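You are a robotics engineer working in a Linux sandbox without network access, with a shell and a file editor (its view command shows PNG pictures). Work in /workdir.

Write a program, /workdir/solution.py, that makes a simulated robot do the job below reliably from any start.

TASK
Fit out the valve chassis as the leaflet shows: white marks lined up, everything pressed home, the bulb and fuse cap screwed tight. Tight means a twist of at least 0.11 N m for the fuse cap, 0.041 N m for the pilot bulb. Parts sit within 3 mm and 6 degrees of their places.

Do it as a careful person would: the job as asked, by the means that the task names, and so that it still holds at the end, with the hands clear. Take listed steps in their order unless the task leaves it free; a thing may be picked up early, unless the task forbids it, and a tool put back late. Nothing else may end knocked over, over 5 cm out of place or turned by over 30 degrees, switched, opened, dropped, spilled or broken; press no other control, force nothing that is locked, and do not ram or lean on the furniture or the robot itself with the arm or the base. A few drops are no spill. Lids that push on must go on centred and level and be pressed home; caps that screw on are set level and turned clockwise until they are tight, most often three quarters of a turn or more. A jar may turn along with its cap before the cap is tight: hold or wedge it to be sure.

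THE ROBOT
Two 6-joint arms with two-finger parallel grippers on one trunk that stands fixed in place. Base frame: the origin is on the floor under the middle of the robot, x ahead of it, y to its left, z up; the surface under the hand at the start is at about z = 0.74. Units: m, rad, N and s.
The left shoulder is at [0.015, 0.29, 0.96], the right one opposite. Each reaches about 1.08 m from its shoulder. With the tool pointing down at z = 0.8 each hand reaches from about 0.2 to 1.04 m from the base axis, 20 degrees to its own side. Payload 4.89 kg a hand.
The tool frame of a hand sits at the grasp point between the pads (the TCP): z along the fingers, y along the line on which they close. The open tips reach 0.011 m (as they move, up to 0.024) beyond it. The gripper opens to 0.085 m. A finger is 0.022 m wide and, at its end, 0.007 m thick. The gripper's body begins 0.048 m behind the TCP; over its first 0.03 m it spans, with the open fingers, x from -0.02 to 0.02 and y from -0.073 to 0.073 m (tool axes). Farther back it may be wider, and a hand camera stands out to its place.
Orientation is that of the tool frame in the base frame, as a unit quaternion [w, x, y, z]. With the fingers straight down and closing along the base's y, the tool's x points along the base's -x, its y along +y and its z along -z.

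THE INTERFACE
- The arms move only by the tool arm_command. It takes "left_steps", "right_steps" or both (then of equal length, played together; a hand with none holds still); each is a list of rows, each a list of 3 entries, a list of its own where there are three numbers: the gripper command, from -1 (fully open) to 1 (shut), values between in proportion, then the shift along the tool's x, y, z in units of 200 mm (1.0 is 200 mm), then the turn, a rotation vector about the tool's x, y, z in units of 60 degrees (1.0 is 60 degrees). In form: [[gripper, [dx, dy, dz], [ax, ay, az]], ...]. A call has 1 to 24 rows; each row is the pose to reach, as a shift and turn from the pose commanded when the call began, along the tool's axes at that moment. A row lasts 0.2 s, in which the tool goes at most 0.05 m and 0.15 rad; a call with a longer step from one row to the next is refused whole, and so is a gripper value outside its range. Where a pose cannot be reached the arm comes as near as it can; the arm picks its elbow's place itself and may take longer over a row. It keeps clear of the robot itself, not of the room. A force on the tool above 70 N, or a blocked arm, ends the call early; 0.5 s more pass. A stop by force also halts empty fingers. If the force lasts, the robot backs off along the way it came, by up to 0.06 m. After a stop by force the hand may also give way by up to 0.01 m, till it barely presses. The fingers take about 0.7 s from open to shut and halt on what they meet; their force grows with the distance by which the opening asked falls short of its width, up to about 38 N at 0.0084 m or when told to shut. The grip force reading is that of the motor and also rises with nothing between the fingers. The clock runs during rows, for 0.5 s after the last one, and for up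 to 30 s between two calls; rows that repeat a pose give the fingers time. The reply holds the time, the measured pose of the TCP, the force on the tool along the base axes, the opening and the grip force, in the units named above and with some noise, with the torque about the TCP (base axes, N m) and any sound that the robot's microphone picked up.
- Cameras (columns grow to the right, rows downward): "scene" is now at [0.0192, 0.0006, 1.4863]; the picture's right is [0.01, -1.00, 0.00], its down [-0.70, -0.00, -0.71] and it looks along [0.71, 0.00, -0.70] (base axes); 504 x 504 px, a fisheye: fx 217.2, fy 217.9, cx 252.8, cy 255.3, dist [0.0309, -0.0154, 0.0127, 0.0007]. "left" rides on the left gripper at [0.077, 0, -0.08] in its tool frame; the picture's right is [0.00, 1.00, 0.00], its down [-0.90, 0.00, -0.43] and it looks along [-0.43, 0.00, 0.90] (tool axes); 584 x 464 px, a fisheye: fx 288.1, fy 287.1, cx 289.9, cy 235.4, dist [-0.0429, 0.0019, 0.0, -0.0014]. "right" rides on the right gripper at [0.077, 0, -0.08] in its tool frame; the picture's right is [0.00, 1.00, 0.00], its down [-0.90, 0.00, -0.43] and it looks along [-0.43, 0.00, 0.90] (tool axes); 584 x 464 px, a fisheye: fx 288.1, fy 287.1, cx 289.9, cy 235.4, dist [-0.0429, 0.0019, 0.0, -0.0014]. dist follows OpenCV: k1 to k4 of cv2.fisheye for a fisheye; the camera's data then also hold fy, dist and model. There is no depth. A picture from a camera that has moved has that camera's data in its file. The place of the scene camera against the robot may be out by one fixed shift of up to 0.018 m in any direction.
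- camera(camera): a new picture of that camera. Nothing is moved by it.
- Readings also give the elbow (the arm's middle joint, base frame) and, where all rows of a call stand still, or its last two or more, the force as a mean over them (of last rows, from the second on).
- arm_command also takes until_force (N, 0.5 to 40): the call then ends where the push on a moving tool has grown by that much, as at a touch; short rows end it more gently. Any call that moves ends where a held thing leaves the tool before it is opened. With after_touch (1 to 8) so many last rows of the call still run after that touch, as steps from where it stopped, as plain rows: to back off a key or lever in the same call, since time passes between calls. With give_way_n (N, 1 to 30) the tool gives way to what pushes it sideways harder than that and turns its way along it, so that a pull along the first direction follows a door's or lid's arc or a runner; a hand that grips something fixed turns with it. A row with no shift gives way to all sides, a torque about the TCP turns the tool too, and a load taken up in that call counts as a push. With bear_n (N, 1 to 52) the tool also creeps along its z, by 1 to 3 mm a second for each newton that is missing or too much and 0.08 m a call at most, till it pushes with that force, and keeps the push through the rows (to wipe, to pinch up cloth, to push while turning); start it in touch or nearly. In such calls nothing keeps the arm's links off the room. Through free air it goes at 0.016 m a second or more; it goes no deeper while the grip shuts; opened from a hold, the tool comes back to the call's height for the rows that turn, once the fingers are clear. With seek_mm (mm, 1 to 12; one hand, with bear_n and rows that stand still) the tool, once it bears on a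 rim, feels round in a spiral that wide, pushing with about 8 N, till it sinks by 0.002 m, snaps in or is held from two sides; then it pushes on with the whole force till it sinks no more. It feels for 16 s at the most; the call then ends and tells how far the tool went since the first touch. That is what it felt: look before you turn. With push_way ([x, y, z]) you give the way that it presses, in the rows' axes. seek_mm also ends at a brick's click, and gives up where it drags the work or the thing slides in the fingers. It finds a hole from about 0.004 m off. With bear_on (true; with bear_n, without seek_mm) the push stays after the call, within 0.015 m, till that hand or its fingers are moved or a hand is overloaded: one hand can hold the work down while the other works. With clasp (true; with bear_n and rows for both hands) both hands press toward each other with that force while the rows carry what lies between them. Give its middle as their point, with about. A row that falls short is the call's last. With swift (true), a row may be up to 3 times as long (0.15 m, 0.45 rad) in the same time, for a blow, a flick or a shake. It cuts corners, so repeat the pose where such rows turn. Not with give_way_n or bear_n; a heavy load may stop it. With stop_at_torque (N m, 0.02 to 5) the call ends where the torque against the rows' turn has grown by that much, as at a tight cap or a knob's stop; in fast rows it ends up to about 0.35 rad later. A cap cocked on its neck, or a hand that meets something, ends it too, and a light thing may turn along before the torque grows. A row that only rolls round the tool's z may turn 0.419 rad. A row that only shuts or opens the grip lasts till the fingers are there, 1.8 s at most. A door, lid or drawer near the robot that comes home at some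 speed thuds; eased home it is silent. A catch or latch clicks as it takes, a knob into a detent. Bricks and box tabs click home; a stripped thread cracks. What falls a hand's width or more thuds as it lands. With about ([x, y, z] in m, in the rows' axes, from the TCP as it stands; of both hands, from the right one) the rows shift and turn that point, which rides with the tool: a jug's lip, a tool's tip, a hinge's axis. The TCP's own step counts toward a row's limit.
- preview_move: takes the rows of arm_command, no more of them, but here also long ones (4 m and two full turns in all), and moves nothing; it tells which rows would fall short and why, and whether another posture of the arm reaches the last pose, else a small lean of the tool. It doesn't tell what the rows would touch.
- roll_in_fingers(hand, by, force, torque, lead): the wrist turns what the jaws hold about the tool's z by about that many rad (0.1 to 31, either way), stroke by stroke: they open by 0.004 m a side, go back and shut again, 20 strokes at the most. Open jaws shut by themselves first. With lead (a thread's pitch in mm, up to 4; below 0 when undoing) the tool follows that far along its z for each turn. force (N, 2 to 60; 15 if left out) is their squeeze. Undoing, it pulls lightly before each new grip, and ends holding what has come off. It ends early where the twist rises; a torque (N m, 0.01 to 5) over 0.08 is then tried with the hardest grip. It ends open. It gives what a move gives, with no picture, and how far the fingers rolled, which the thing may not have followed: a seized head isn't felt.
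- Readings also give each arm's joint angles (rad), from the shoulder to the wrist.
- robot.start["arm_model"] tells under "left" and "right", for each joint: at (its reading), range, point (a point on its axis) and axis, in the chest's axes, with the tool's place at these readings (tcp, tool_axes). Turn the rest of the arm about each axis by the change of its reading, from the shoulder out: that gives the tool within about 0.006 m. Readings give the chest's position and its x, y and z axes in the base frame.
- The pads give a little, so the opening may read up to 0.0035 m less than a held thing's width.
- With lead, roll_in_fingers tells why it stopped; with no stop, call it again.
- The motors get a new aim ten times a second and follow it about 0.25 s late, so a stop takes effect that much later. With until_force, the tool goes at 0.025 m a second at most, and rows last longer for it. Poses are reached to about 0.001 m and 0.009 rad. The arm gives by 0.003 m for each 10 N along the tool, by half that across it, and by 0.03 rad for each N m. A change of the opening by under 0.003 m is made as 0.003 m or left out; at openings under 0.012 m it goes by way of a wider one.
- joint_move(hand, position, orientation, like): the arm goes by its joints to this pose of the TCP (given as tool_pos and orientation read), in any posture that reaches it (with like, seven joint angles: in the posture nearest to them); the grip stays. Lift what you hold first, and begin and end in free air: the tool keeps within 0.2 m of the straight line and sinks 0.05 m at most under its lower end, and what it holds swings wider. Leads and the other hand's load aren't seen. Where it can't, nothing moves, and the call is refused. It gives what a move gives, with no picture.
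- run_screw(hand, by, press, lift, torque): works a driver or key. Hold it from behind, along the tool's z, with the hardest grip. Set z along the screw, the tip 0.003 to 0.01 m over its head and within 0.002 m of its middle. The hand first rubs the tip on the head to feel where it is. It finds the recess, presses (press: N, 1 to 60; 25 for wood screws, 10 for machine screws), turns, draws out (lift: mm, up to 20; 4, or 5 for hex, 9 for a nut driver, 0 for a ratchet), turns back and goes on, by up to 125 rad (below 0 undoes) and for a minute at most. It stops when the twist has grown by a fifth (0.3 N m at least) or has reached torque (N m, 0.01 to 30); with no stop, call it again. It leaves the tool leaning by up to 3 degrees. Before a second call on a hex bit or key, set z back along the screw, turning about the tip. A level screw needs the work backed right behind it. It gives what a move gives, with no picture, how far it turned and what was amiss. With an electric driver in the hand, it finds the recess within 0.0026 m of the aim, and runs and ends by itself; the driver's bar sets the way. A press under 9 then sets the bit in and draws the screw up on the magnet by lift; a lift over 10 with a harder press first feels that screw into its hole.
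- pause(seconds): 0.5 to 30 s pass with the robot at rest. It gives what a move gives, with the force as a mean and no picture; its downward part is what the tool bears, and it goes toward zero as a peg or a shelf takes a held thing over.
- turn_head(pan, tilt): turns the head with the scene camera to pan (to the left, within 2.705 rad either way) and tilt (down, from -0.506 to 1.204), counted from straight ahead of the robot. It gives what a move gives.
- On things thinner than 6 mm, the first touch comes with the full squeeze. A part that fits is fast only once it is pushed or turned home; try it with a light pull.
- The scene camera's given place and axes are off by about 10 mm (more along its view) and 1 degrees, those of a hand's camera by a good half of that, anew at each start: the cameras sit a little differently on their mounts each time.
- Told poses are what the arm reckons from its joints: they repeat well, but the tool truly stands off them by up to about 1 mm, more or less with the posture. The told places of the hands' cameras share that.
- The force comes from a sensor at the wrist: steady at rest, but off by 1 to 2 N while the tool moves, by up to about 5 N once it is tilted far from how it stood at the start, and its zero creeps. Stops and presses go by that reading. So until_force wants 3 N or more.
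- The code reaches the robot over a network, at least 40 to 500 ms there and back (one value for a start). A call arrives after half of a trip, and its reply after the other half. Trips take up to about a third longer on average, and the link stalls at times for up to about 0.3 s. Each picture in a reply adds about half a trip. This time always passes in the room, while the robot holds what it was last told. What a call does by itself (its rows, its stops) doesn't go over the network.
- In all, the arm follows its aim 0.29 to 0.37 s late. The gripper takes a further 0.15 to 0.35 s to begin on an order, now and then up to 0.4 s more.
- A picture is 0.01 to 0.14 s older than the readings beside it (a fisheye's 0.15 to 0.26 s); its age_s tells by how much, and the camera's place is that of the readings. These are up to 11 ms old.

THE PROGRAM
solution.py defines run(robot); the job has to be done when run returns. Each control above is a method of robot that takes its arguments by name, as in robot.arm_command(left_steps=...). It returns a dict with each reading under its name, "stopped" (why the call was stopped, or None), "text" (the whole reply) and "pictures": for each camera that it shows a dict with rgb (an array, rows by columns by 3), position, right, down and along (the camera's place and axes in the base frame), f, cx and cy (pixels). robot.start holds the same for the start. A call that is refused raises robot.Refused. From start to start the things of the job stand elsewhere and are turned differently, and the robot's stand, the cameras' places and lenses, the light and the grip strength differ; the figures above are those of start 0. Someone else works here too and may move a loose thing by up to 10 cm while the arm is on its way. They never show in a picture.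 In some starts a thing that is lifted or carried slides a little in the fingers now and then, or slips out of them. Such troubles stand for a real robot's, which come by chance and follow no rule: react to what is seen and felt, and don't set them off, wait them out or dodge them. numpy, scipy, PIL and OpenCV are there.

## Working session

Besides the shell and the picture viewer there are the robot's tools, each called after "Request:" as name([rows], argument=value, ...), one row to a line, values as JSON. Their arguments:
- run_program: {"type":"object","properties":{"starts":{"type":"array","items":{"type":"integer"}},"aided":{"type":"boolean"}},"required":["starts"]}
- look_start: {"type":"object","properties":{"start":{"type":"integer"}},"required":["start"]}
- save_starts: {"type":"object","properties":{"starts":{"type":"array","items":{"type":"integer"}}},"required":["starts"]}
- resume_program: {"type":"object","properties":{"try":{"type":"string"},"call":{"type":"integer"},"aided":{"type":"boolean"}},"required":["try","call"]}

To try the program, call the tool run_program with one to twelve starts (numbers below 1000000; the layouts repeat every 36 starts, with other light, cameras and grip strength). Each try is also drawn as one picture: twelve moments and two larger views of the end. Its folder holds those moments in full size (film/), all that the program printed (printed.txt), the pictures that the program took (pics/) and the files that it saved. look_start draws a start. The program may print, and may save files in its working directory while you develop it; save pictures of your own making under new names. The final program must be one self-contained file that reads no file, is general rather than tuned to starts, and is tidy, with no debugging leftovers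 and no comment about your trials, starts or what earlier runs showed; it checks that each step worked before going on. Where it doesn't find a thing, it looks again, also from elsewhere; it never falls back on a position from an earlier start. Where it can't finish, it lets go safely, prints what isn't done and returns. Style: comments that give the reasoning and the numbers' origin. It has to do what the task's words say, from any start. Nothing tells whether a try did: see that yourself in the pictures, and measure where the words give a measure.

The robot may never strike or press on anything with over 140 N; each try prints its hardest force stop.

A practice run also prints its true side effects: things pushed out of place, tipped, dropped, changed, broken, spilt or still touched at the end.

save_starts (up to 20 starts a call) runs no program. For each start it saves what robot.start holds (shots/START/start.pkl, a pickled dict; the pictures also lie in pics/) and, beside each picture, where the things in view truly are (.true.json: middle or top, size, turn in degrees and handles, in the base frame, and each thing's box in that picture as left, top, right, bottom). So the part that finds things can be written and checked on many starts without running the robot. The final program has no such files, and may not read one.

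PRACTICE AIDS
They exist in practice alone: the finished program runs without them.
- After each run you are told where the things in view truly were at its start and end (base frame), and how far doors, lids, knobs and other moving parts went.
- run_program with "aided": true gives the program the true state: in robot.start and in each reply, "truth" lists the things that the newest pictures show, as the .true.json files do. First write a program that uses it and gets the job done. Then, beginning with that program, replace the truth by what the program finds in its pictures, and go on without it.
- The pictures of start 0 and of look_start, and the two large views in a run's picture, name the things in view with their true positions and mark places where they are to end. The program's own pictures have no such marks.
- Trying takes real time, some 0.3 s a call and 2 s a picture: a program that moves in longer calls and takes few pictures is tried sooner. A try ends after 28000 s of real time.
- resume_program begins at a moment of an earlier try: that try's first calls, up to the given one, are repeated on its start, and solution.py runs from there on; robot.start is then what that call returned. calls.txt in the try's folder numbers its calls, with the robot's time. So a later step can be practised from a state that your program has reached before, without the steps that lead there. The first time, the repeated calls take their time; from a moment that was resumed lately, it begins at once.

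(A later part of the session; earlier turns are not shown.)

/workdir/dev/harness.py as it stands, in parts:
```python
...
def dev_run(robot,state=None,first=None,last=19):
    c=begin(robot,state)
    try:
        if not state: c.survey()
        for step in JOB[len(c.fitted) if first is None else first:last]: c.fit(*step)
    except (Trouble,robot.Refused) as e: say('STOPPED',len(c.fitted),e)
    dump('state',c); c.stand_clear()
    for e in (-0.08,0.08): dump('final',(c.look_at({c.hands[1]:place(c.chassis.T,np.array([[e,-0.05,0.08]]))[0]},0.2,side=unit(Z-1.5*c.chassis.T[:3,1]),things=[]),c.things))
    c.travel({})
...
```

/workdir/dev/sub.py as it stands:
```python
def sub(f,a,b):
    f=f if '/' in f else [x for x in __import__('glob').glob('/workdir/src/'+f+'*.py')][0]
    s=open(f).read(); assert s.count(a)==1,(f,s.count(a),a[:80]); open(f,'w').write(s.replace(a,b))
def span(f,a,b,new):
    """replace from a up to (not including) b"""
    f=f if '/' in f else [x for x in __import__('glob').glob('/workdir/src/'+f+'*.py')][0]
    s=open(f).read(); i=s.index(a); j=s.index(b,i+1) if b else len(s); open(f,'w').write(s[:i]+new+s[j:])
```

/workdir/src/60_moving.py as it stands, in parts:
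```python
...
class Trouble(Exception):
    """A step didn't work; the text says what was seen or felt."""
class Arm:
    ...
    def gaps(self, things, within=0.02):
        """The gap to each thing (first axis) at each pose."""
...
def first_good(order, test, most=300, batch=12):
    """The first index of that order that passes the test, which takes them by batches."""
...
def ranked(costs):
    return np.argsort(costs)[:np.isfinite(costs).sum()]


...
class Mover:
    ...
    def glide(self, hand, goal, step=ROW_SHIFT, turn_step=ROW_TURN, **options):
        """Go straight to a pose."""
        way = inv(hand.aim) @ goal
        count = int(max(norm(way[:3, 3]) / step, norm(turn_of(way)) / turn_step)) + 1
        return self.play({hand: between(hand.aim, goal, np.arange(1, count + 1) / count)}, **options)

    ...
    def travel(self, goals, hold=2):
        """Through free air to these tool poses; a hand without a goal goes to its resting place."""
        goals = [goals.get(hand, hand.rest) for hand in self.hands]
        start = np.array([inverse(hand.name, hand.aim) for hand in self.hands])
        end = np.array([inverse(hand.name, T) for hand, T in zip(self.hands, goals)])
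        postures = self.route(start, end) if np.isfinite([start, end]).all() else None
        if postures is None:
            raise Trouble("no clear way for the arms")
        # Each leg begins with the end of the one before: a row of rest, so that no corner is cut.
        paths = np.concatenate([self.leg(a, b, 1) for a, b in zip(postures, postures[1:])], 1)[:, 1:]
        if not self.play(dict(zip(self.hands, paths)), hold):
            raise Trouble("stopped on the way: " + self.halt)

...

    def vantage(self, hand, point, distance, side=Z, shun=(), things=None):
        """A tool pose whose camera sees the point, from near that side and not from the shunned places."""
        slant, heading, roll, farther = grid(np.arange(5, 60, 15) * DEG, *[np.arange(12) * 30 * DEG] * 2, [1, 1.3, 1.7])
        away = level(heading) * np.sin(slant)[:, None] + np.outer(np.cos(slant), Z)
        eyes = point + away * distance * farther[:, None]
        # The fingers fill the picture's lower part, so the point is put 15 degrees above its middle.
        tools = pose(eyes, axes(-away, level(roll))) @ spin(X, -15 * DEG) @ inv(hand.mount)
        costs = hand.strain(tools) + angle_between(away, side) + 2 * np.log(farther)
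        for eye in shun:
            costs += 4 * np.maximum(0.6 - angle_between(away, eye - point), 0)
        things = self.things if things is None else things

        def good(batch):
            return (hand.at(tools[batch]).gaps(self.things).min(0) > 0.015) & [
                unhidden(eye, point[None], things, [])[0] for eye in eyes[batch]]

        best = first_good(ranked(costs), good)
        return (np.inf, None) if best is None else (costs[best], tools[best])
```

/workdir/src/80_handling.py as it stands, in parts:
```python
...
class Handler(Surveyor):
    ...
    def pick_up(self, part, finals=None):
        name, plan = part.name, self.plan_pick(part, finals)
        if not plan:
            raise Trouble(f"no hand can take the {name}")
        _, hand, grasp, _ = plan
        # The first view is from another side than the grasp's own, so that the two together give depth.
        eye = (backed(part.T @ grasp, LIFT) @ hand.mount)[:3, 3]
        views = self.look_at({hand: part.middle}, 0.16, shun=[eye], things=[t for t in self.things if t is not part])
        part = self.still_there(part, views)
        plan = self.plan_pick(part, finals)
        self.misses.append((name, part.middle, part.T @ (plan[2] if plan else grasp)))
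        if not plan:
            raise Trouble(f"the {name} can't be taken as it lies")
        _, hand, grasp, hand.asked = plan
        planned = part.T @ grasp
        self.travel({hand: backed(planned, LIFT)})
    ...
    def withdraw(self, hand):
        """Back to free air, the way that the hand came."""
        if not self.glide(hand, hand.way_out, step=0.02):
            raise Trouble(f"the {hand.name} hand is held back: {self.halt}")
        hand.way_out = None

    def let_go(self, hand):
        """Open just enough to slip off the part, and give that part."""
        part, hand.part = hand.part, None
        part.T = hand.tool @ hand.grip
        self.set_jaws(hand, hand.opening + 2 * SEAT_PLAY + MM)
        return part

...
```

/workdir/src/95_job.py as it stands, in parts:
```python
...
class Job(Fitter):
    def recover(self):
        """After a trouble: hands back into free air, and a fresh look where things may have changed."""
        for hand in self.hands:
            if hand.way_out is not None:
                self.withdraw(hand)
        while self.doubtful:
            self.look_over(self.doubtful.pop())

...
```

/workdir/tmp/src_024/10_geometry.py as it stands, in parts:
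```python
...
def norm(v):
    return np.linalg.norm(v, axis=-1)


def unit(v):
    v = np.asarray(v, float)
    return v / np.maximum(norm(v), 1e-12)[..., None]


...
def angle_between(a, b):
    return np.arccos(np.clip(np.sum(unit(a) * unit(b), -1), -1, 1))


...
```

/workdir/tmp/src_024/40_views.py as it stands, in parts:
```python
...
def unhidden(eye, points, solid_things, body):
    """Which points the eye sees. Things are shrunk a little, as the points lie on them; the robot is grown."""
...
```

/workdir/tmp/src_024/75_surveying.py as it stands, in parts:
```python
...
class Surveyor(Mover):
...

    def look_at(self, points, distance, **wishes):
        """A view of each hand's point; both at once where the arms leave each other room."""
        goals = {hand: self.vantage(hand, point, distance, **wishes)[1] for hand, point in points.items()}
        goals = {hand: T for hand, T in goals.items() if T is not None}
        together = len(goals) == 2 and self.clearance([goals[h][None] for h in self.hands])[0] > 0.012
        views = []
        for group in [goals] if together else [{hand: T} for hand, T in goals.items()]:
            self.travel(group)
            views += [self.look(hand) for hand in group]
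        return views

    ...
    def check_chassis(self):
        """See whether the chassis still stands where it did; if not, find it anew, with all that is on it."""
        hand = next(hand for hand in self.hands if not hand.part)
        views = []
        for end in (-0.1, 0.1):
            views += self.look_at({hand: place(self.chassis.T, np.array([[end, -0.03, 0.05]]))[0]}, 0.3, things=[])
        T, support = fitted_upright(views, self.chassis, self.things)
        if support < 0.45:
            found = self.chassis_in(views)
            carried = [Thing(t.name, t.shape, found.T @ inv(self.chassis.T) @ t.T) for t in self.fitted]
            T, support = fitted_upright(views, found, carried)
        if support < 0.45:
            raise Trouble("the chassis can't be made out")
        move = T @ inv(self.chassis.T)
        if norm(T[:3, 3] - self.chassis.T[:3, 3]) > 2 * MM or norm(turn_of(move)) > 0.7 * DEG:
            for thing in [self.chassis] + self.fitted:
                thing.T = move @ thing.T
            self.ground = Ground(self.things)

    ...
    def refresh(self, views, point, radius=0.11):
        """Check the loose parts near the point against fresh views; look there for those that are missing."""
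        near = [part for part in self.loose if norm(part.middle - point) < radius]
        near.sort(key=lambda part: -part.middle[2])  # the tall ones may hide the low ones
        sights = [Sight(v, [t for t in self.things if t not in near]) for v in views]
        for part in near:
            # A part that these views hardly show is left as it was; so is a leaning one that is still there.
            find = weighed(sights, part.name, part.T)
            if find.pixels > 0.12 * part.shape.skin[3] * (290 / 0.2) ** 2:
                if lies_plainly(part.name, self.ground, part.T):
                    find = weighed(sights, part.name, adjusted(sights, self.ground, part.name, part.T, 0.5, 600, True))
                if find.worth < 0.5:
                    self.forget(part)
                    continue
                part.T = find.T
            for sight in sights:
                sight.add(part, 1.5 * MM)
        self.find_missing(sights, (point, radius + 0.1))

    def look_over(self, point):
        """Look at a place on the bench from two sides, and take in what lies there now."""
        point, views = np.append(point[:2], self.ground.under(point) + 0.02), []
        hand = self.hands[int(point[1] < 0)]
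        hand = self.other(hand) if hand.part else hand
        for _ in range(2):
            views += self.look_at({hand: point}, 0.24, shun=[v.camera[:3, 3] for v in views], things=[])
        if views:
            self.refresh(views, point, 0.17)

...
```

```bash
cd /workdir && export OMP_NUM_THREADS=1 OPENBLAS_NUM_THREADS=1 && cat > tmp/e1.py <<'EOF'
import sys; sys.path.insert(0,'dev')
from sub import *
sub('60','''        # Each leg begins with the end of the one before''','''        for hand in self.hands:
            hand.way_out = None
        # Each leg begins with the end of the one before''')
sub('60','def vantage(self, hand, point, distance, side=Z, shun=(), things=None):','def vantage(self, hand, point, distance, shun=()):')
sub('60','''A tool pose whose camera sees the point, from near that side and not from the shunned places."""''','''A tool pose whose camera sees the point from above, but not from the shunned places; or None."""''')
sub('60','angle_between(away, side) + 2','slant + 2')
span('60','''        things = self.things if things is None else things
''',None,'''        for hiding in ([t for t in self.things if t.gap(point, MM) > 0], []):
            best = first_good(ranked(costs), lambda batch: (hand.at(tools[batch]).gaps(self.things).min(0) > 0.015) & [
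                unhidden(eye, point[None], hiding, [])[0] for eye in eyes[batch]])
            if best is not None:
                return tools[best]
        return None
''')
sub('75','def look_at(self, points, distance, **wishes):','def look_at(self, points, distance, shun=()):')
sub('75','self.vantage(hand, point, distance, **wishes)[1]','self.vantage(hand, point, distance, shun)')
sub('75',', 0.3, things=[])',', 0.3)')
sub('75','''shun=[v.camera[:3, 3] for v in views], things=[])
        if views:
            self.refresh(views, point, 0.17)''','''shun=[v.camera[:3, 3] for v in views])
        self.refresh(views, point, 0.17)''')
sub('75','''        near = [part for part in self.loose if norm(part.middle - point) < radius]
''','''        if not views:
            return
        near = [part for part in self.loose if norm(part.middle - point) < radius]
''')
sub('80','shun=[eye], things=[t for t in self.things if t is not part])','shun=[eye])')
span('80','''        """Back to free air, the way that the hand came."""''','''    def let_go''','''        """Back to free air, the way that the hand came. A part that holds it back is left where it sticks."""
        if not self.glide(hand, hand.way_out, step=0.02) and "reach" not in self.halt:
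            if hand.part:
                self.doubtful.append(self.let_go(hand).middle)
            raise Trouble(f"the {hand.name} hand is held back")
        hand.way_out = None

''')
sub('dev/harness.py',",0.2,side=unit(Z-1.5*c.chassis.T[:3,1]),things=[])",",0.2)")
EOF
python3 tmp/e1.py; grep -n "vantage\|look_at" src/*.py | cut -c1-140; cat src/40_views.py src/45_colours.py
```

```text
src/60_moving.py:253:    def vantage(self, hand, point, distance, shun=()):
src/75_surveying.py:62:            views += self.look_at({hand: centre + end * self.chassis.T[:3, 0] + Z * 0.01}, 0.2)
src/75_surveying.py:72:    def look_at(self, points, distance, shun=()):
src/75_surveying.py:74:        goals = {hand: self.vantage(hand, point, distance, shun) for hand, point in points.items()}
src/75_surveying.py:118:            views += self.look_at({hand: place(self.chassis.T, np.array([[end, -0.03, 0.05]]))[0]}, 0.3)
src/75_surveying.py:137:            views += self.look_at({h: centre + [x, y * SIDE[h.name], 0] for h in self.hands}, 0.25)
src/75_surveying.py:192:            views += self.look_at({hand: point}, 0.24, shun=[v.camera[:3, 3] for v in views])
src/80_handling.py:138:        views = self.look_at({hand: part.middle}, 0.16, shun=[eye])


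# ---------------------------------------------------------------- pictures

class View:
    """A hand camera's picture, with where that hand stood and what of the robot may be in it."""

    def __init__(self, picture, hand, tool, mount, body, holder=None):
        self.rgb = np.asarray(picture["rgb"])
        self.focal = np.array([picture["f"], picture["fy"]], np.float32)
        self.centre = np.array([picture["cx"], picture["cy"]], np.float32)
        self.dist = [float(k) for k in picture["dist"]]
        self.hand, self.tool, self.camera, self.body = hand, tool, tool @ mount, body
        self.holder = holder  # the other hand's tool pose

    def stretch(self, angle):
        k, a2 = self.dist, angle * angle
        return 1 + a2 * (k[0] + a2 * (k[1] + a2 * (k[2] + a2 * k[3])))

    def pixels(self, p):
        """Fisheye projection of points in the camera's frame."""
        r = np.sqrt(p[..., 0] ** 2 + p[..., 1] ** 2) + 1e-9
        angle = np.minimum(np.arctan2(r, p[..., 2]), 1.4)
        return p[..., :2] * (angle * self.stretch(angle) / r)[..., None] * self.focal + self.centre

    def inside(self, uv):
        """The picture ends at its frame and at the lens's image circle."""
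        height, width = self.rgb.shape[:2]
        u, v = uv[..., 0], uv[..., 1]
        return ((u > 1) & (u < width - 2) & (v > 1) & (v < height - 2)
                & ((u - self.centre[0]) ** 2 + (v - self.centre[1]) ** 2 < (width / 2 - 8) ** 2))

    def sample(self, uv):
        return cv2.remap(self.rgb.astype(np.float32), uv.astype(np.float32), None, cv2.INTER_LINEAR)


def unhidden(eye, points, solid_things, body):
    """Which points the eye sees. Things are shrunk a little, as the points lie on them; the robot is grown."""
    distance = norm(points - eye)
    rays, seen = (points - eye) / distance[:, None], np.ones(len(points), bool)
    for things, grow in ((solid_things, -0.25 * MM), (body, 1.5 * MM)):
        for thing in things:
            for _, near, depth in thing.hits(eye, rays, grow):
                seen[near[depth < distance[near]]] = False
    return seen


def find_edges(view, uv, normals, reach, slide):
    """For outline points: how far along its normal the picture's edge lies (px), and how clear it is.

    With slide, the outline as a whole may first move by that many pixels to where it fits best."""
    steps = np.arange(-(reach + 1.5 * slide) - 1, reach + 1.5 * slide + 1.01, 0.5)
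    tangents = normals[:, ::-1] * [-1, 1]
    across = uv[:, None] + steps[:, None] * normals[:, None]
    profile = sum(view.sample(across + k * tangents[:, None]) for k in (-1, 0, 1)) / 3
    slope = norm(ndimage.gaussian_filter1d(profile, 1.6, axis=1, order=1))
    clear = slope / (slope + 0.03 * profile.mean(2) + 2.0)
    expected = np.zeros(len(uv))
    if slide:
        shifts = np.stack(grid(*[np.arange(-slide, slide + 1.0)] * 2), 1)
        index = np.rint((shifts @ normals.T - steps[0]) * 2).astype(int)
        soft = ndimage.gaussian_filter1d(clear ** 2, reach / 2, axis=1)
        expected = normals @ shifts[soft[np.arange(len(uv)), index].sum(1).argmax()]
    peak = np.zeros(slope.shape, bool)
    peak[:, 1:-1] = (slope[:, 1:-1] >= slope[:, :-2]) & (slope[:, 1:-1] > slope[:, 2:])
    merit = peak * clear * np.maximum(1 - ((steps - expected[:, None]) / (reach + 0.5)) ** 2, 0)
    best, rows = np.clip(merit.argmax(1), 1, len(steps) - 2), np.arange(len(uv))
    before, at, after = (slope[rows, best + k] for k in (-1, 0, 1))
    offset = steps[best] + 0.25 * (before - after) / np.minimum(before - 2 * at + after, -1e-6)
    found = merit[rows, best] > 0
    return np.where(found, offset, 0), np.where(found, clear[rows, best], 0)


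# Glass shows only a faint outline, a ring of pins has no smooth one, and not each face of a coil has its label.
EDGE_TRUST = {"glass": 0.25, "mirror": 0.5, "pins": 0, "label": 0}


class EdgeFit(NamedTuple):
    x: np.ndarray
    support: np.ndarray  # for each view: the share of the outline that lies on an edge


def fit_edges(views, shape, locate, spread, slide, reaches=(4, 3, 2, 1.5), step=3 * MM, others=()):
    """Least squares on edges: the numbers x that lay the shape's outline on the pictures' edges.

    locate(x, view) gives the poses of the camera and of the shape; x = 0 is the first guess and
    spread its uncertainty. Edges are searched anew, and nearer by, in each round."""
    def seen(x, view, points):
        camera, T = locate(x, view)
        return view.pixels(place(inv(camera) @ T, points))

    def misfit(x):
        return np.concatenate([np.sum((seen(x, v, points) - goal) * normals, 1)
                               for v, points, goal, normals, *_ in matches])

    x, spread = np.zeros(len(spread)), np.asarray(spread)
    for reach in reaches:
        matches = []
        for view in views:
            camera, T = locate(x, view)
            eye = (inv(T) @ camera)[:3, 3]
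            lines = [s.outline(eye, step) for s in shape.solids]
            trust = np.repeat([EDGE_TRUST.get(s.colour, 1) for s in shape.solids], [len(line[0]) for line in lines])
            points, tangents = map(np.vstack, zip(*lines))
            keep = (trust > 0) & view.inside(seen(x, view, points)) & unhidden(
                camera[:3, 3], place(T, points), [Thing("", shape, T), *others], view.body)
            points, tangents = points[keep], tangents[keep]
            if len(points) < 8:
                continue
            uv = seen(x, view, points)
            normals = unit(seen(x, view, points + 0.1 * MM * tangents) - uv)[:, ::-1] * [-1, 1]
            offset, clear = find_edges(view, uv, normals, reach, slide)
            matches.append((view, points, uv + offset[:, None] * normals, normals, clear ** 2, trust[keep]))
        if not matches:
            return EdgeFit(x, np.zeros(1))
        clear, trust = np.concatenate([m[4:] for m in matches], 1)
        for scale in (reach + slide, reach / 2, reach / 4, reach / 4):
            r = misfit(x)
            J = np.stack([(misfit(x + 1e-5 * e) - r) / 1e-5 for e in np.eye(len(x))], 1)
            weight = trust * clear / (1 + (r / scale) ** 2)
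            x = x - np.linalg.solve(J.T * weight @ J + np.diag(spread ** -2.0), J.T * weight @ r + x / spread ** 2)
        slide = 0
    good = np.split((np.abs(misfit(x)) < 0.8) & (clear > 0.1), np.cumsum([len(m[1]) for m in matches])[:-1])
    return EdgeFit(x, np.array([np.average(g, weights=m[5]) for g, m in zip(good, matches)]))


# ---------------------------------------------------------------- finding things by their colours
# Each material as the cameras see it once the picture is scaled to give the bench its usual
# colour: a shaded and a lit sample, and the scatter about the line between them (in log units).

BENCH_COLOUR = np.array([70.0, 90.0, 115.0])
COLOURS = {
    "room": ((70, 78, 78), (190, 195, 190), 0.12),
    "robot": ((10, 10, 10), (90, 90, 90), 0.15),
    "bench": ((54, 70, 90), (89, 112, 141), 0.035),
    "wood": ((140, 114, 77), (209, 173, 121), 0.035),
    "hole": ((18, 10, 3), (83, 65, 39), 0.092),
    "deck": ((115, 121, 115), (246, 250, 249), 0.035),
    "side": ((20, 28, 36), (73, 81, 84), 0.059),
    "socket": ((37, 28, 23), (94, 84, 81), 0.054),
    "paper": ((60, 60, 56), (270, 262, 250), 0.06),
    "black": ((8, 9, 10), (57, 61, 63), 0.075),
    "dark": ((2, 3, 3), (57, 66, 74), 0.094),
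    "red": ((71, 15, 12), (155, 73, 66), 0.166),
    "maroon": ((18, -1, -1), (77, 17, 16), 0.244),
    "yellow": ((96, 73, 30), (232, 185, 93), 0.140),
    "blue": ((10, 27, 81), (64, 92, 174), 0.138),
    "copper": ((40, 17, 7), (255, 147, 64), 0.244),
    "label": ((110, 50, 20), (255, 250, 240), 0.25),
    "glass": ((17, 21, 23), (87, 89, 93), 0.111),
    "mirror": ((15, 19, 24), (112, 120, 126), 0.128),
    "pins": ((38, 39, 39), (164, 167, 170), 0.101),
    "silver": ((80, 87, 89), (253, 255, 258), 0.046),
    "steel": ((77, 63, 44), (223, 214, 202), 0.051),
    "brass": ((131, 101, 31), (300, 273, 133), 0.122),
    "opal": ((120, 123, 113), (272, 271, 255), 0.038),
    "ivory": ((89, 87, 72), (332, 321, 281), 0.047),
    "lacquer": ((109, 11, 8), (207, 74, 71), 0.181),
    "brown": ((14, 8, 6), (135, 107, 74), 0.191),
}
COLOUR = {name: i for i, name in enumerate(COLOURS)}
LEVELS = 56
# The most that a pixel can tell against a material: little, if it shows what is behind or around it.
DOUBT = np.array([{"glass": -0.5, "mirror": -0.3, "pins": -1.0}.get(name, -2.5) for name in COLOURS], np.float32)


def log_colour(rgb):
    return np.log(np.asarray(rgb, float) + 10)


@lru_cache(maxsize=None)
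def colour_tables():
    """Log likelihood of each colour code for each material, as a thing's own and as its background.

    The tails are heavy (Student's t), for highlights and print. A background may also be
    covered by any other thing, so that a neighbour's pixels favour no one."""
    low, high = log_colour([0, 300])
    codes = np.stack(grid(*[np.linspace(low, high, LEVELS)] * 3), 1)
    own = []
    for shaded, lit, scatter in COLOURS.values():
        shaded, lit = log_colour(shaded), log_colour(lit)
        cov = np.outer(lit - shaded, lit - shaded) / 7 + np.eye(3) * scatter ** 2
        d = codes - (shaded + lit) / 2
        own.append(-0.5 * np.log(np.linalg.det(cov)) - 4 * np.log1p(np.sum(d @ np.linalg.inv(cov) * d, 1) / 5))
    own = np.array(own, np.float32)
    return own, np.log(0.85 * np.exp(own) + 0.15 * np.exp(own).mean(0))


@lru_cache(maxsize=4)
def ray_grid(size, focal, centre, dist):
    """The ray of each block of 2 x 2 pixels, in the camera's frame."""
    v, u = grid(np.arange(0.5, size[0], 2), np.arange(0.5, size[1], 2))
    d = (np.stack([u, v], 1) - centre) / focal
    angles = np.linspace(0, 1.4, 200)
    angle = np.interp(norm(d), angles * np.polyval([*dist[::-1], 1], angles ** 2), angles)
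    return np.c_[unit(d) * np.sin(angle)[:, None], np.cos(angle)].astype(np.float32)


class Sight:
    """A view set against the things known so far: for each pixel, what should lie there and how far off."""

    def __init__(self, view, things, with_room=False):
        self.view, self.eye, self.things = view, view.camera[:3, 3], []
        self.height, self.width = view.rgb.shape[:2]
        self.rays = ray_grid(view.rgb.shape[:2], tuple(view.focal), tuple(view.centre),
                             tuple(view.dist)) @ view.camera[:3, :3].T.astype(np.float32)
        v, u = grid(np.arange(0, self.height, 2), np.arange(0, self.width, 2))
        self.depth = np.where(view.inside(np.stack([u, v], 1)), 9.0, 0.0).astype(np.float32)
        self.material = np.full(len(self.depth), COLOUR["room"], np.uint8)
        for thing in view.body:
            self.add(thing, 2.5 * MM)
        for thing in things:
            self.add(thing, (-5 if thing.name == "bench" else 0.5) * MM)
        if not with_room:
            self.depth[self.material == COLOUR["room"]] = 0
        # Exposure and colour cast differ from picture to picture; the blue bench tells both.
        rgb = view.rgb[::2, ::2].reshape(-1, 3).astype(float)
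        open_bench = (self.material == COLOUR["bench"]) & (self.depth > 0) & (self.depth < 0.7)
        blue = rgb[open_bench & (rgb[:, 2] > 1.25 * rgb[:, 0] + 5) & (rgb[:, 2] < 2.4 * rgb[:, 0])]
        gain = BENCH_COLOUR / np.median(blue, 0) if len(blue) > 300 else np.ones(3)
        low, high = log_colour([0, 300])
        smooth = cv2.GaussianBlur(view.rgb.astype(np.float32), (0, 0), 0.6)
        steps = np.rint((log_colour(smooth * gain) - low) / (high - low) * (LEVELS - 1)).clip(0, LEVELS - 1)
        self.code = (steps @ [LEVELS ** 2, LEVELS, 1]).astype(np.int32).ravel()

    def add(self, thing, grow=0.0):
        self.things.append(thing)
        for solid, near, depth in thing.hits(self.eye, self.rays, grow):
            front = depth < self.depth[near]
            self.depth[near[front]], self.material[near[front]] = depth[front], COLOUR[solid.colour]

    def evidence(self, p, colours):
        """For points in the camera's frame: whether they show, and the log odds of those materials there."""
        uv = self.view.pixels(p) + 0.5
        u = uv[..., 0].astype(np.int32).clip(0, self.width - 1)
        v = uv[..., 1].astype(np.int32).clip(0, self.height - 1)
        block, code = (v >> 1) * (self.width // 2) + (u >> 1), self.code[v * self.width + u]
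        own, background = colour_tables()
        shows = np.sqrt(np.einsum("...i,...i", p, p)) < self.depth[block] + 3 * MM
        return shows, (own[colours, code] - background[self.material[block], code]).clip(-2.5, 2.0)

    def weigh(self, shape, T, samples):
        """The solid angle that each sample of the shape's skin fills at the poses T, and its evidence."""
        points, normals, colours = (a[:samples] for a in shape.skin[:3])
        seen_from = (inv(self.view.camera) @ T).astype(np.float32)
        p = place(seen_from, points)
        facing = -np.einsum("...i,...i", p, normals @ np.swapaxes(seen_from[..., :3, :3], -1, -2))
        shows, odds = self.evidence(p, colours)
        area = shape.skin[3] / len(points)
        return np.maximum(facing, 0) * shows * area / np.einsum("...i,...i", p, p) ** 1.5, np.maximum(odds, DOUBT[colours])

    def faces(self, point):
        return bool(self.view.inside(self.view.pixels(place(inv(self.view.camera), point[None])))[0])


def merit(sights, shape, T, samples):
    """Sum of the evidence over all pixels that the shape would cover."""
    return sum(np.sum(np.prod(s.weigh(shape, T, samples), 0), -1) for s in sights)


def likeness(sights, shape, T):
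    """Mean evidence over the shape (up to 2; over 1 for the right thing), and the pixels that it rests on."""
    weights, odds = np.concatenate([s.weigh(shape, T, 1500) for s in sights], -1)
    return float(weights @ odds / max(weights.sum(), 1e-9)), float(weights.sum() * sights[0].view.focal[0] ** 2)


def halo(sights, shape, T):
    """Mean evidence just outside the shape's outline: high where it is only a piece of something larger."""
    points, normals, colours = (a[:1500] for a in shape.skin[:3])
    total, count = 0.0, 1e-9
    for sight in sights:
        seen_from = inv(sight.view.camera) @ T
        p = place(seen_from, points + 4 * MM * normals)
        grazing = np.abs(np.sum(unit(p) * (normals @ seen_from[:3, :3].T), 1)) < 0.3
        shows, odds = sight.evidence(p, colours)
        weight = grazing * shows / np.sum(p * p, 1)
        total, count = total + weight @ odds, count + weight.sum()
    return total / count


def climb(value, x, spread, rounds, batch=48):
    """Cross-entropy search for a maximum near x: sample, keep the best, narrow."""
    x, spread = np.array(x, float), np.array(spread, float)
    for _ in range(rounds):
        xs = x + spread * RANDOM.standard_normal((batch, len(x)))
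        xs[0] = x
        best = xs[np.argsort(value(xs))[-batch // 6:]]
        x, spread = best.mean(0), 0.5 * spread + 0.5 * best.std(0)
    return x
```

```bash
cd /workdir; ls; wc -l src/*; cat solution.py
```

```text
__pycache__
dev
lib.py
pics
runs
shots
solution.py
src
start0
tmp
    10 src/00_head.py
   287 src/10_geometry.py
    90 src/20_robot_model.py
   125 src/30_things.py
   124 src/40_views.py
   165 src/45_colours.py
   337 src/50_finding.py
    98 src/55_in_hand.py
   268 src/60_moving.py
   110 src/70_grasps.py
   200 src/75_surveying.py
   490 src/80_handling.py
   221 src/90_fitting.py
   103 src/95_job.py
  2628 total
import sys; sys.path.insert(0,'/workdir/dev')
from harness import *
def run(robot):
    k=start_number(); c=quick(robot,13 if k!=12 else 0)
    press=Job.press_top; fake=[3.0]
    try:
        if k==4:
            c.fit(*JOB[13])
            Job.press_top=lambda s,p: press(s,p)+(fake.pop() if fake else 0)
            c.fit(*JOB[15])
        if k==8:
            c.fitted.pop(); c.things.pop()
            Job.press_top=lambda s,p: press(s,p)+(fake.pop() if fake else 0)
            c.fit(*JOB[12])
        if k==12:
            c.fit(*JOB[0])
            true=c.chassis.T.copy(); move=pose([0.03,-0.05,0])@true@spin(Z,0.1)@inv(true)
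            for t in [c.chassis]+c.fitted: t.T=move@t.T
            c.fit(*JOB[1]); say('chassis',short(inv(true)@c.chassis.T),turn_of(inv(true)@c.chassis.T))
            Job.press_top=lambda s,p: press(s,p)+(fake.pop()*2 if fake else 0)
            c.fit(*JOB[2])
            name,at=JOB[3]; seat=c.seat_of(name,at); fin=c.final_costs(name,seat); c.make_ready(c.fetch(name,fin),seat,fin)
    except Trouble as e: say('STOPPED',e)
    c.stand_clear()
```

```bash
cd /workdir; cat src/95_job*; cat dev/harness.py
```

```text
# ---------------------------------------------------------------- the job

ATTEMPTS = 16  # for each part


class Job(Fitter):
    def recover(self):
        """After a trouble: hands back into free air, and a fresh look where things may have changed."""
        for hand in self.hands:
            if hand.way_out is not None:
                self.withdraw(hand)
        while self.doubtful:
            self.look_over(self.doubtful.pop())

    def fetch(self, name, finals):
        """Pick up a part of this kind. First shift what leans on it or is in the way, or the part itself if need be."""
        part = self.choose(name, finals)
        awkward = [t for t in self.loose if t.name == name]
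        obstacles = self.propped_by(part) if part else awkward + [n for t in awkward for n in self.neighbours(t, 0.04)]
        obstacle = next((t for t in obstacles if self.plan_pick(t)), None)
        if obstacle:
            self.lay_down(self.pick_up(obstacle))
            raise Trouble(f"a {obstacle.name} had to be shifted first")
        if part is None:
            for stuck in awkward:
                plan = self.plan_shove(stuck)
                if plan:
                    self.shove(stuck, *plan)
                    raise Trouble(f"a {name} had to be pushed into the open first")
            self.misses = []
            self.search()
            raise Trouble(f"no {name} was known to lie where a hand can take it")
        return self.pick_up(part, finals)

    def drive_home(self, part):
        """Screw or press a part that stands in its seat, and feel whether it is home. If not, it counts as loose."""
        if KINDS[part.name].torque:
            self.screw_tight(part)
        excess = self.press_top(part)
        if self.is_home(excess):
            return
        if excess > 0 and KINDS[part.name].torque:
            self.unscrew(part)
        self.fitted.remove(part)
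        self.loose.append(part)
        self.wanted[part.name] += 1
        if excess < 0:
            self.forget(part)
            self.doubtful.append(part.middle)
            raise Trouble(f"the {part.name} isn't in its seat")
        part.T = pose(Z * excess * MM) @ part.T
        raise Trouble(f"the {part.name} stands {excess:.0f} mm too high")

    def fit(self, name, at):
        """One step of the leaflet. Each attempt goes on from the state in which the last one left things."""
        count, failures = len(self.fitted), 0
        for _ in range(ATTEMPTS):
            try:
                self.recover()
                if len(self.fitted) == count:
                    seat = self.seat_of(name, at)
                    finals = self.final_costs(name, seat)
                    if not np.isfinite(list(finals.values())).any():
                        self.check_chassis()
                        raise Trouble(f"no hand can get at the seat of the {name}")
                    hand = next((hand for hand in self.hands if hand.part), None)
                    # What has failed four times in the hand is put down and taken afresh.
                    failures = failures + 1 if hand else 0
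                    if hand and (failures >= 4 or hand.part.name != name):
                        self.lay_down(hand)
                        continue
                    hand, roll = self.make_ready(hand or self.fetch(name, finals), seat, finals)
                    self.put_in(hand, seat @ spin(Z, roll))
                return self.drive_home(self.fitted[-1])
            except Exception as trouble:  # a refused call or a fit without a solution is a trouble like any other
                print(f"{name}: {trouble}")
        raise Trouble(f"the {name} isn't home after {ATTEMPTS} attempts")

    def stand_clear(self):
        """Put down what is still held, and take both hands away."""
        self.doubtful = []
        self.recover()
        for hand in self.hands:
            if hand.part:
                self.lay_down(hand)
        self.travel({})


def run(robot):
    job, steps = Job(robot), list(JOB)
    try:
        job.survey()
        while steps:
            job.fit(*steps[0])
            steps.pop(0)
    except Exception as trouble:  # whatever it is, the hands still have to let go
        print(f"Stopped: {trouble}. Not done: {', '.join(name for name, _ in steps)}.")
    try:
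        job.stand_clear()
    except Exception as trouble:
        print(f"The hands aren't clear: {trouble}.")
"""Dev: wraps src with logging. log.txt = calls, rec/*.pkl = recorded arguments of perception functions."""
import sys, os, time, pickle, traceback, io
sys.path.insert(0,'/workdir/dev')
import core
from core import *
LOG=None; T0=time.time(); N=[0]; CELL=[None]; PICS={}
def log(*a):
    global LOG
    LOG=LOG or open('log.txt','w',buffering=1); print(*a,file=LOG)
def say(*a):
    log('!!',*a); print(*a)
    e=sys.exc_info()[1]
    if e is not None and not isinstance(e,Trouble): log(traceback.format_exc()); print('UNEXPECTED',type(e))
def brief(r,hs):
    o=''
    for h in hs:
        if h+'_tool_pos' in r: o+=' %s p%s F%s M%s w%.1f g%.0f'%(h[0],(np.array(r[h+'_tool_pos'])*1000).round(1).tolist(),np.round(r[h+'_wrist_force'],1).tolist(),np.round(r[h+'_wrist_torque'],3).tolist(),r[h+'_width']*1000,r[h+'_grip_force'])
    x=[l for l in r['text'].split('\n') if not l.startswith(('time','left_','right_','chest','head pan','stopped in')) and 'joints allow' not in l and l.strip()]
    return o+(' STOP '+r['stopped'][:110] if r.get('stopped') else '')+(' '+str(x)[:260] if x else '')
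class Proxy:
    def __init__(s,robot): s.r=robot; s.start=robot.start; s.Refused=robot.Refused; s.truth={}; s.t=0
    def __getattr__(s,name):
        f=getattr(s.r,name)
        def g(**k):
            r=f(**k); N[0]+=1; s.t=r.get('time',s.t)
            if name=='camera':
                log(N[0],'camera',k['camera']); s.seen=r.get('truth')
                for x in s.seen or []: s.truth[x['name'],tuple(x['centre'])]=x
                p=r['pictures'][k['camera']]; PICS[id(p['rgb'])]=N[0]
            else:
                hs=[h for h in SIDE if h+'_steps' in k or k.get('hand')==h] or list(SIDE)
                log(N[0],'t%.1f'%s.t,len(k.get(hs[0]+'_steps',[])),{a:b for a,b in k.items() if not a.endswith('_steps')} or '',brief(r,hs))
            return r
        return g
class Pick(pickle.Pickler):
    def persistent_id(s,o):
        if isinstance(o,Proxy): return ('robot',)
        if isinstance(o,Shape):
            for n,v in SHAPES.items():
                if v is o: return ('shape',n)
            return ('solids',o.solids)
        if isinstance(o,np.ndarray) and o.dtype==np.uint8 and o.ndim==3: return ('jpg',cv2.imencode('.jpg',o,[cv2.IMWRITE_JPEG_QUALITY,97,cv2.IMWRITE_JPEG_SAMPLING_FACTOR,cv2.IMWRITE_JPEG_SAMPLING_FACTOR_444])[1].tobytes())
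class Unpick(pickle.Unpickler):
    def persistent_load(s,p):
        return None if p[0]=='robot' else SHAPES[p[1]] if p[0]=='shape' else Shape(*p[1]) if p[0]=='solids' else cv2.imdecode(np.frombuffer(p[1],np.uint8),1)
def dump(tag,o):
    os.makedirs('rec',exist_ok=True)
    with open('rec/%04d_%s.pkl'%(N[0],tag),'wb') as f: Pick(f).dump(o)
def load(fn): return Unpick(open(fn,'rb')).load()
def short(v):
    if isinstance(v,Hand): return v.name
    if isinstance(v,Thing): return '%s%s'%(v.name,(v.middle*1000).round(1).tolist())
    if isinstance(v,np.ndarray) and v.shape==(4,4): return '<%s z%s>'%((v[:3,3]*1000).round(1).tolist(),v[:3,2].round(3).tolist())
    if isinstance(v,np.ndarray): return str(v.round(2).tolist()) if v.size<7 else '..'
    if isinstance(v,(float,np.floating)): return '%.3g'%v
    if isinstance(v,(tuple,list)): return '('+' '.join(map(short,v))+')' if len(v)<6 else '..'
    return str(v) if isinstance(v,(str,int,bool,type(None))) else '..'
def watch(owner,name,record=False):
    f=getattr(owner,name)
    def g(*a,**k):
        t=time.process_time()
        if record: dump(name,(a,k,getattr(CELL[0].robot,'seen',None)))
        try: r=f(*a,**k)
        except Trouble as e: log('#',name,'TROUBLE',e); raise
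        log('#',name,' '.join(short(x) for x in a if isinstance(x,(Hand,Thing,str))),'->',short(r),'cpu %.1f'%(time.process_time()-t)); return r
    setattr(owner,name,g)
def instrument():
    for n in ('grip_in','calibrate','hole_contrast'): watch(core,n,True)
    for n in ('mark_in','fitted_upright'): watch(core,n)
    for n in ('refresh','located'): watch(Job,n,True)
    for n in ('survey','pick_up','plan_pick','hand_over','make_ready','bring_over','enter','push','put_in','straddle','unscrew','screw_tight','press_top','lay_down','plan_shove','shove','search','look_over','check_chassis'): watch(Job,n)
    f=Job.find_missing
    def fm(s,sights,near=None):
        if near is None: dump('find_missing',(s,[x.view for x in sights]))
        n=len(s.loose); f(s,sights,near)
        if s.loose[n:]: log('# found',*[short(p) for p in s.loose[n:]])
    Job.find_missing=fm
    foot=Fitter.foot
    def ft(hand): r=foot(hand); log('# foot %.1f'%r); return r
    Fitter.foot=staticmethod(ft)
    rec=Job.recover
    def rc(s): dump('state',s); rec(s)
    Job.recover=rc
    fit=Job.fit
    def ff(s,name,at): log('## FIT',name,at,'t',s.robot.t,'N',N[0]); fit(s,name,at)
    Job.fit=ff
    core.print=say
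def begin(robot,state=None):
    instrument(); p=Proxy(robot)
    if state:
        c=load(state); c.misses=getattr(c,'misses',[]); c.robot=p; N[0]=int(os.path.basename(state)[:4])
    else: c=Job(p)
    CELL[0]=c; return c
def dev_run(robot,state=None,first=None,last=19):
    c=begin(robot,state)
    try:
        if not state: c.survey()
        for step in JOB[len(c.fitted) if first is None else first:last]: c.fit(*step)
    except (Trouble,robot.Refused) as e: say('STOPPED',len(c.fitted),e)
    dump('state',c); c.stand_clear()
    for e in (-0.08,0.08): dump('final',(c.look_at({c.hands[1]:place(c.chassis.T,np.array([[e,-0.05,0.08]]))[0]},0.2),c.things))
    c.travel({})
def start_number(): return int(os.getcwd().split('start')[-1])
def quick(robot,virtual=0):
    """stored survey of this start; the first `virtual` steps count as fitted obstacles"""
    c=begin(robot,'/workdir/tmp/st/%04d.pkl'%start_number()); N[0]=0; c.doubtful=[]; c.snapped=False; c.halt=None; c.note(robot.start)
    for h in c.hands: h.aim,h.asked,h.way_out=h.tool,FULL_OPENING,None
    for name,at in JOB[:virtual]: p=Thing(name,SHAPES[name],c.seat_of(name,at)); c.things.append(p); c.fitted.append(p)
    return c
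```

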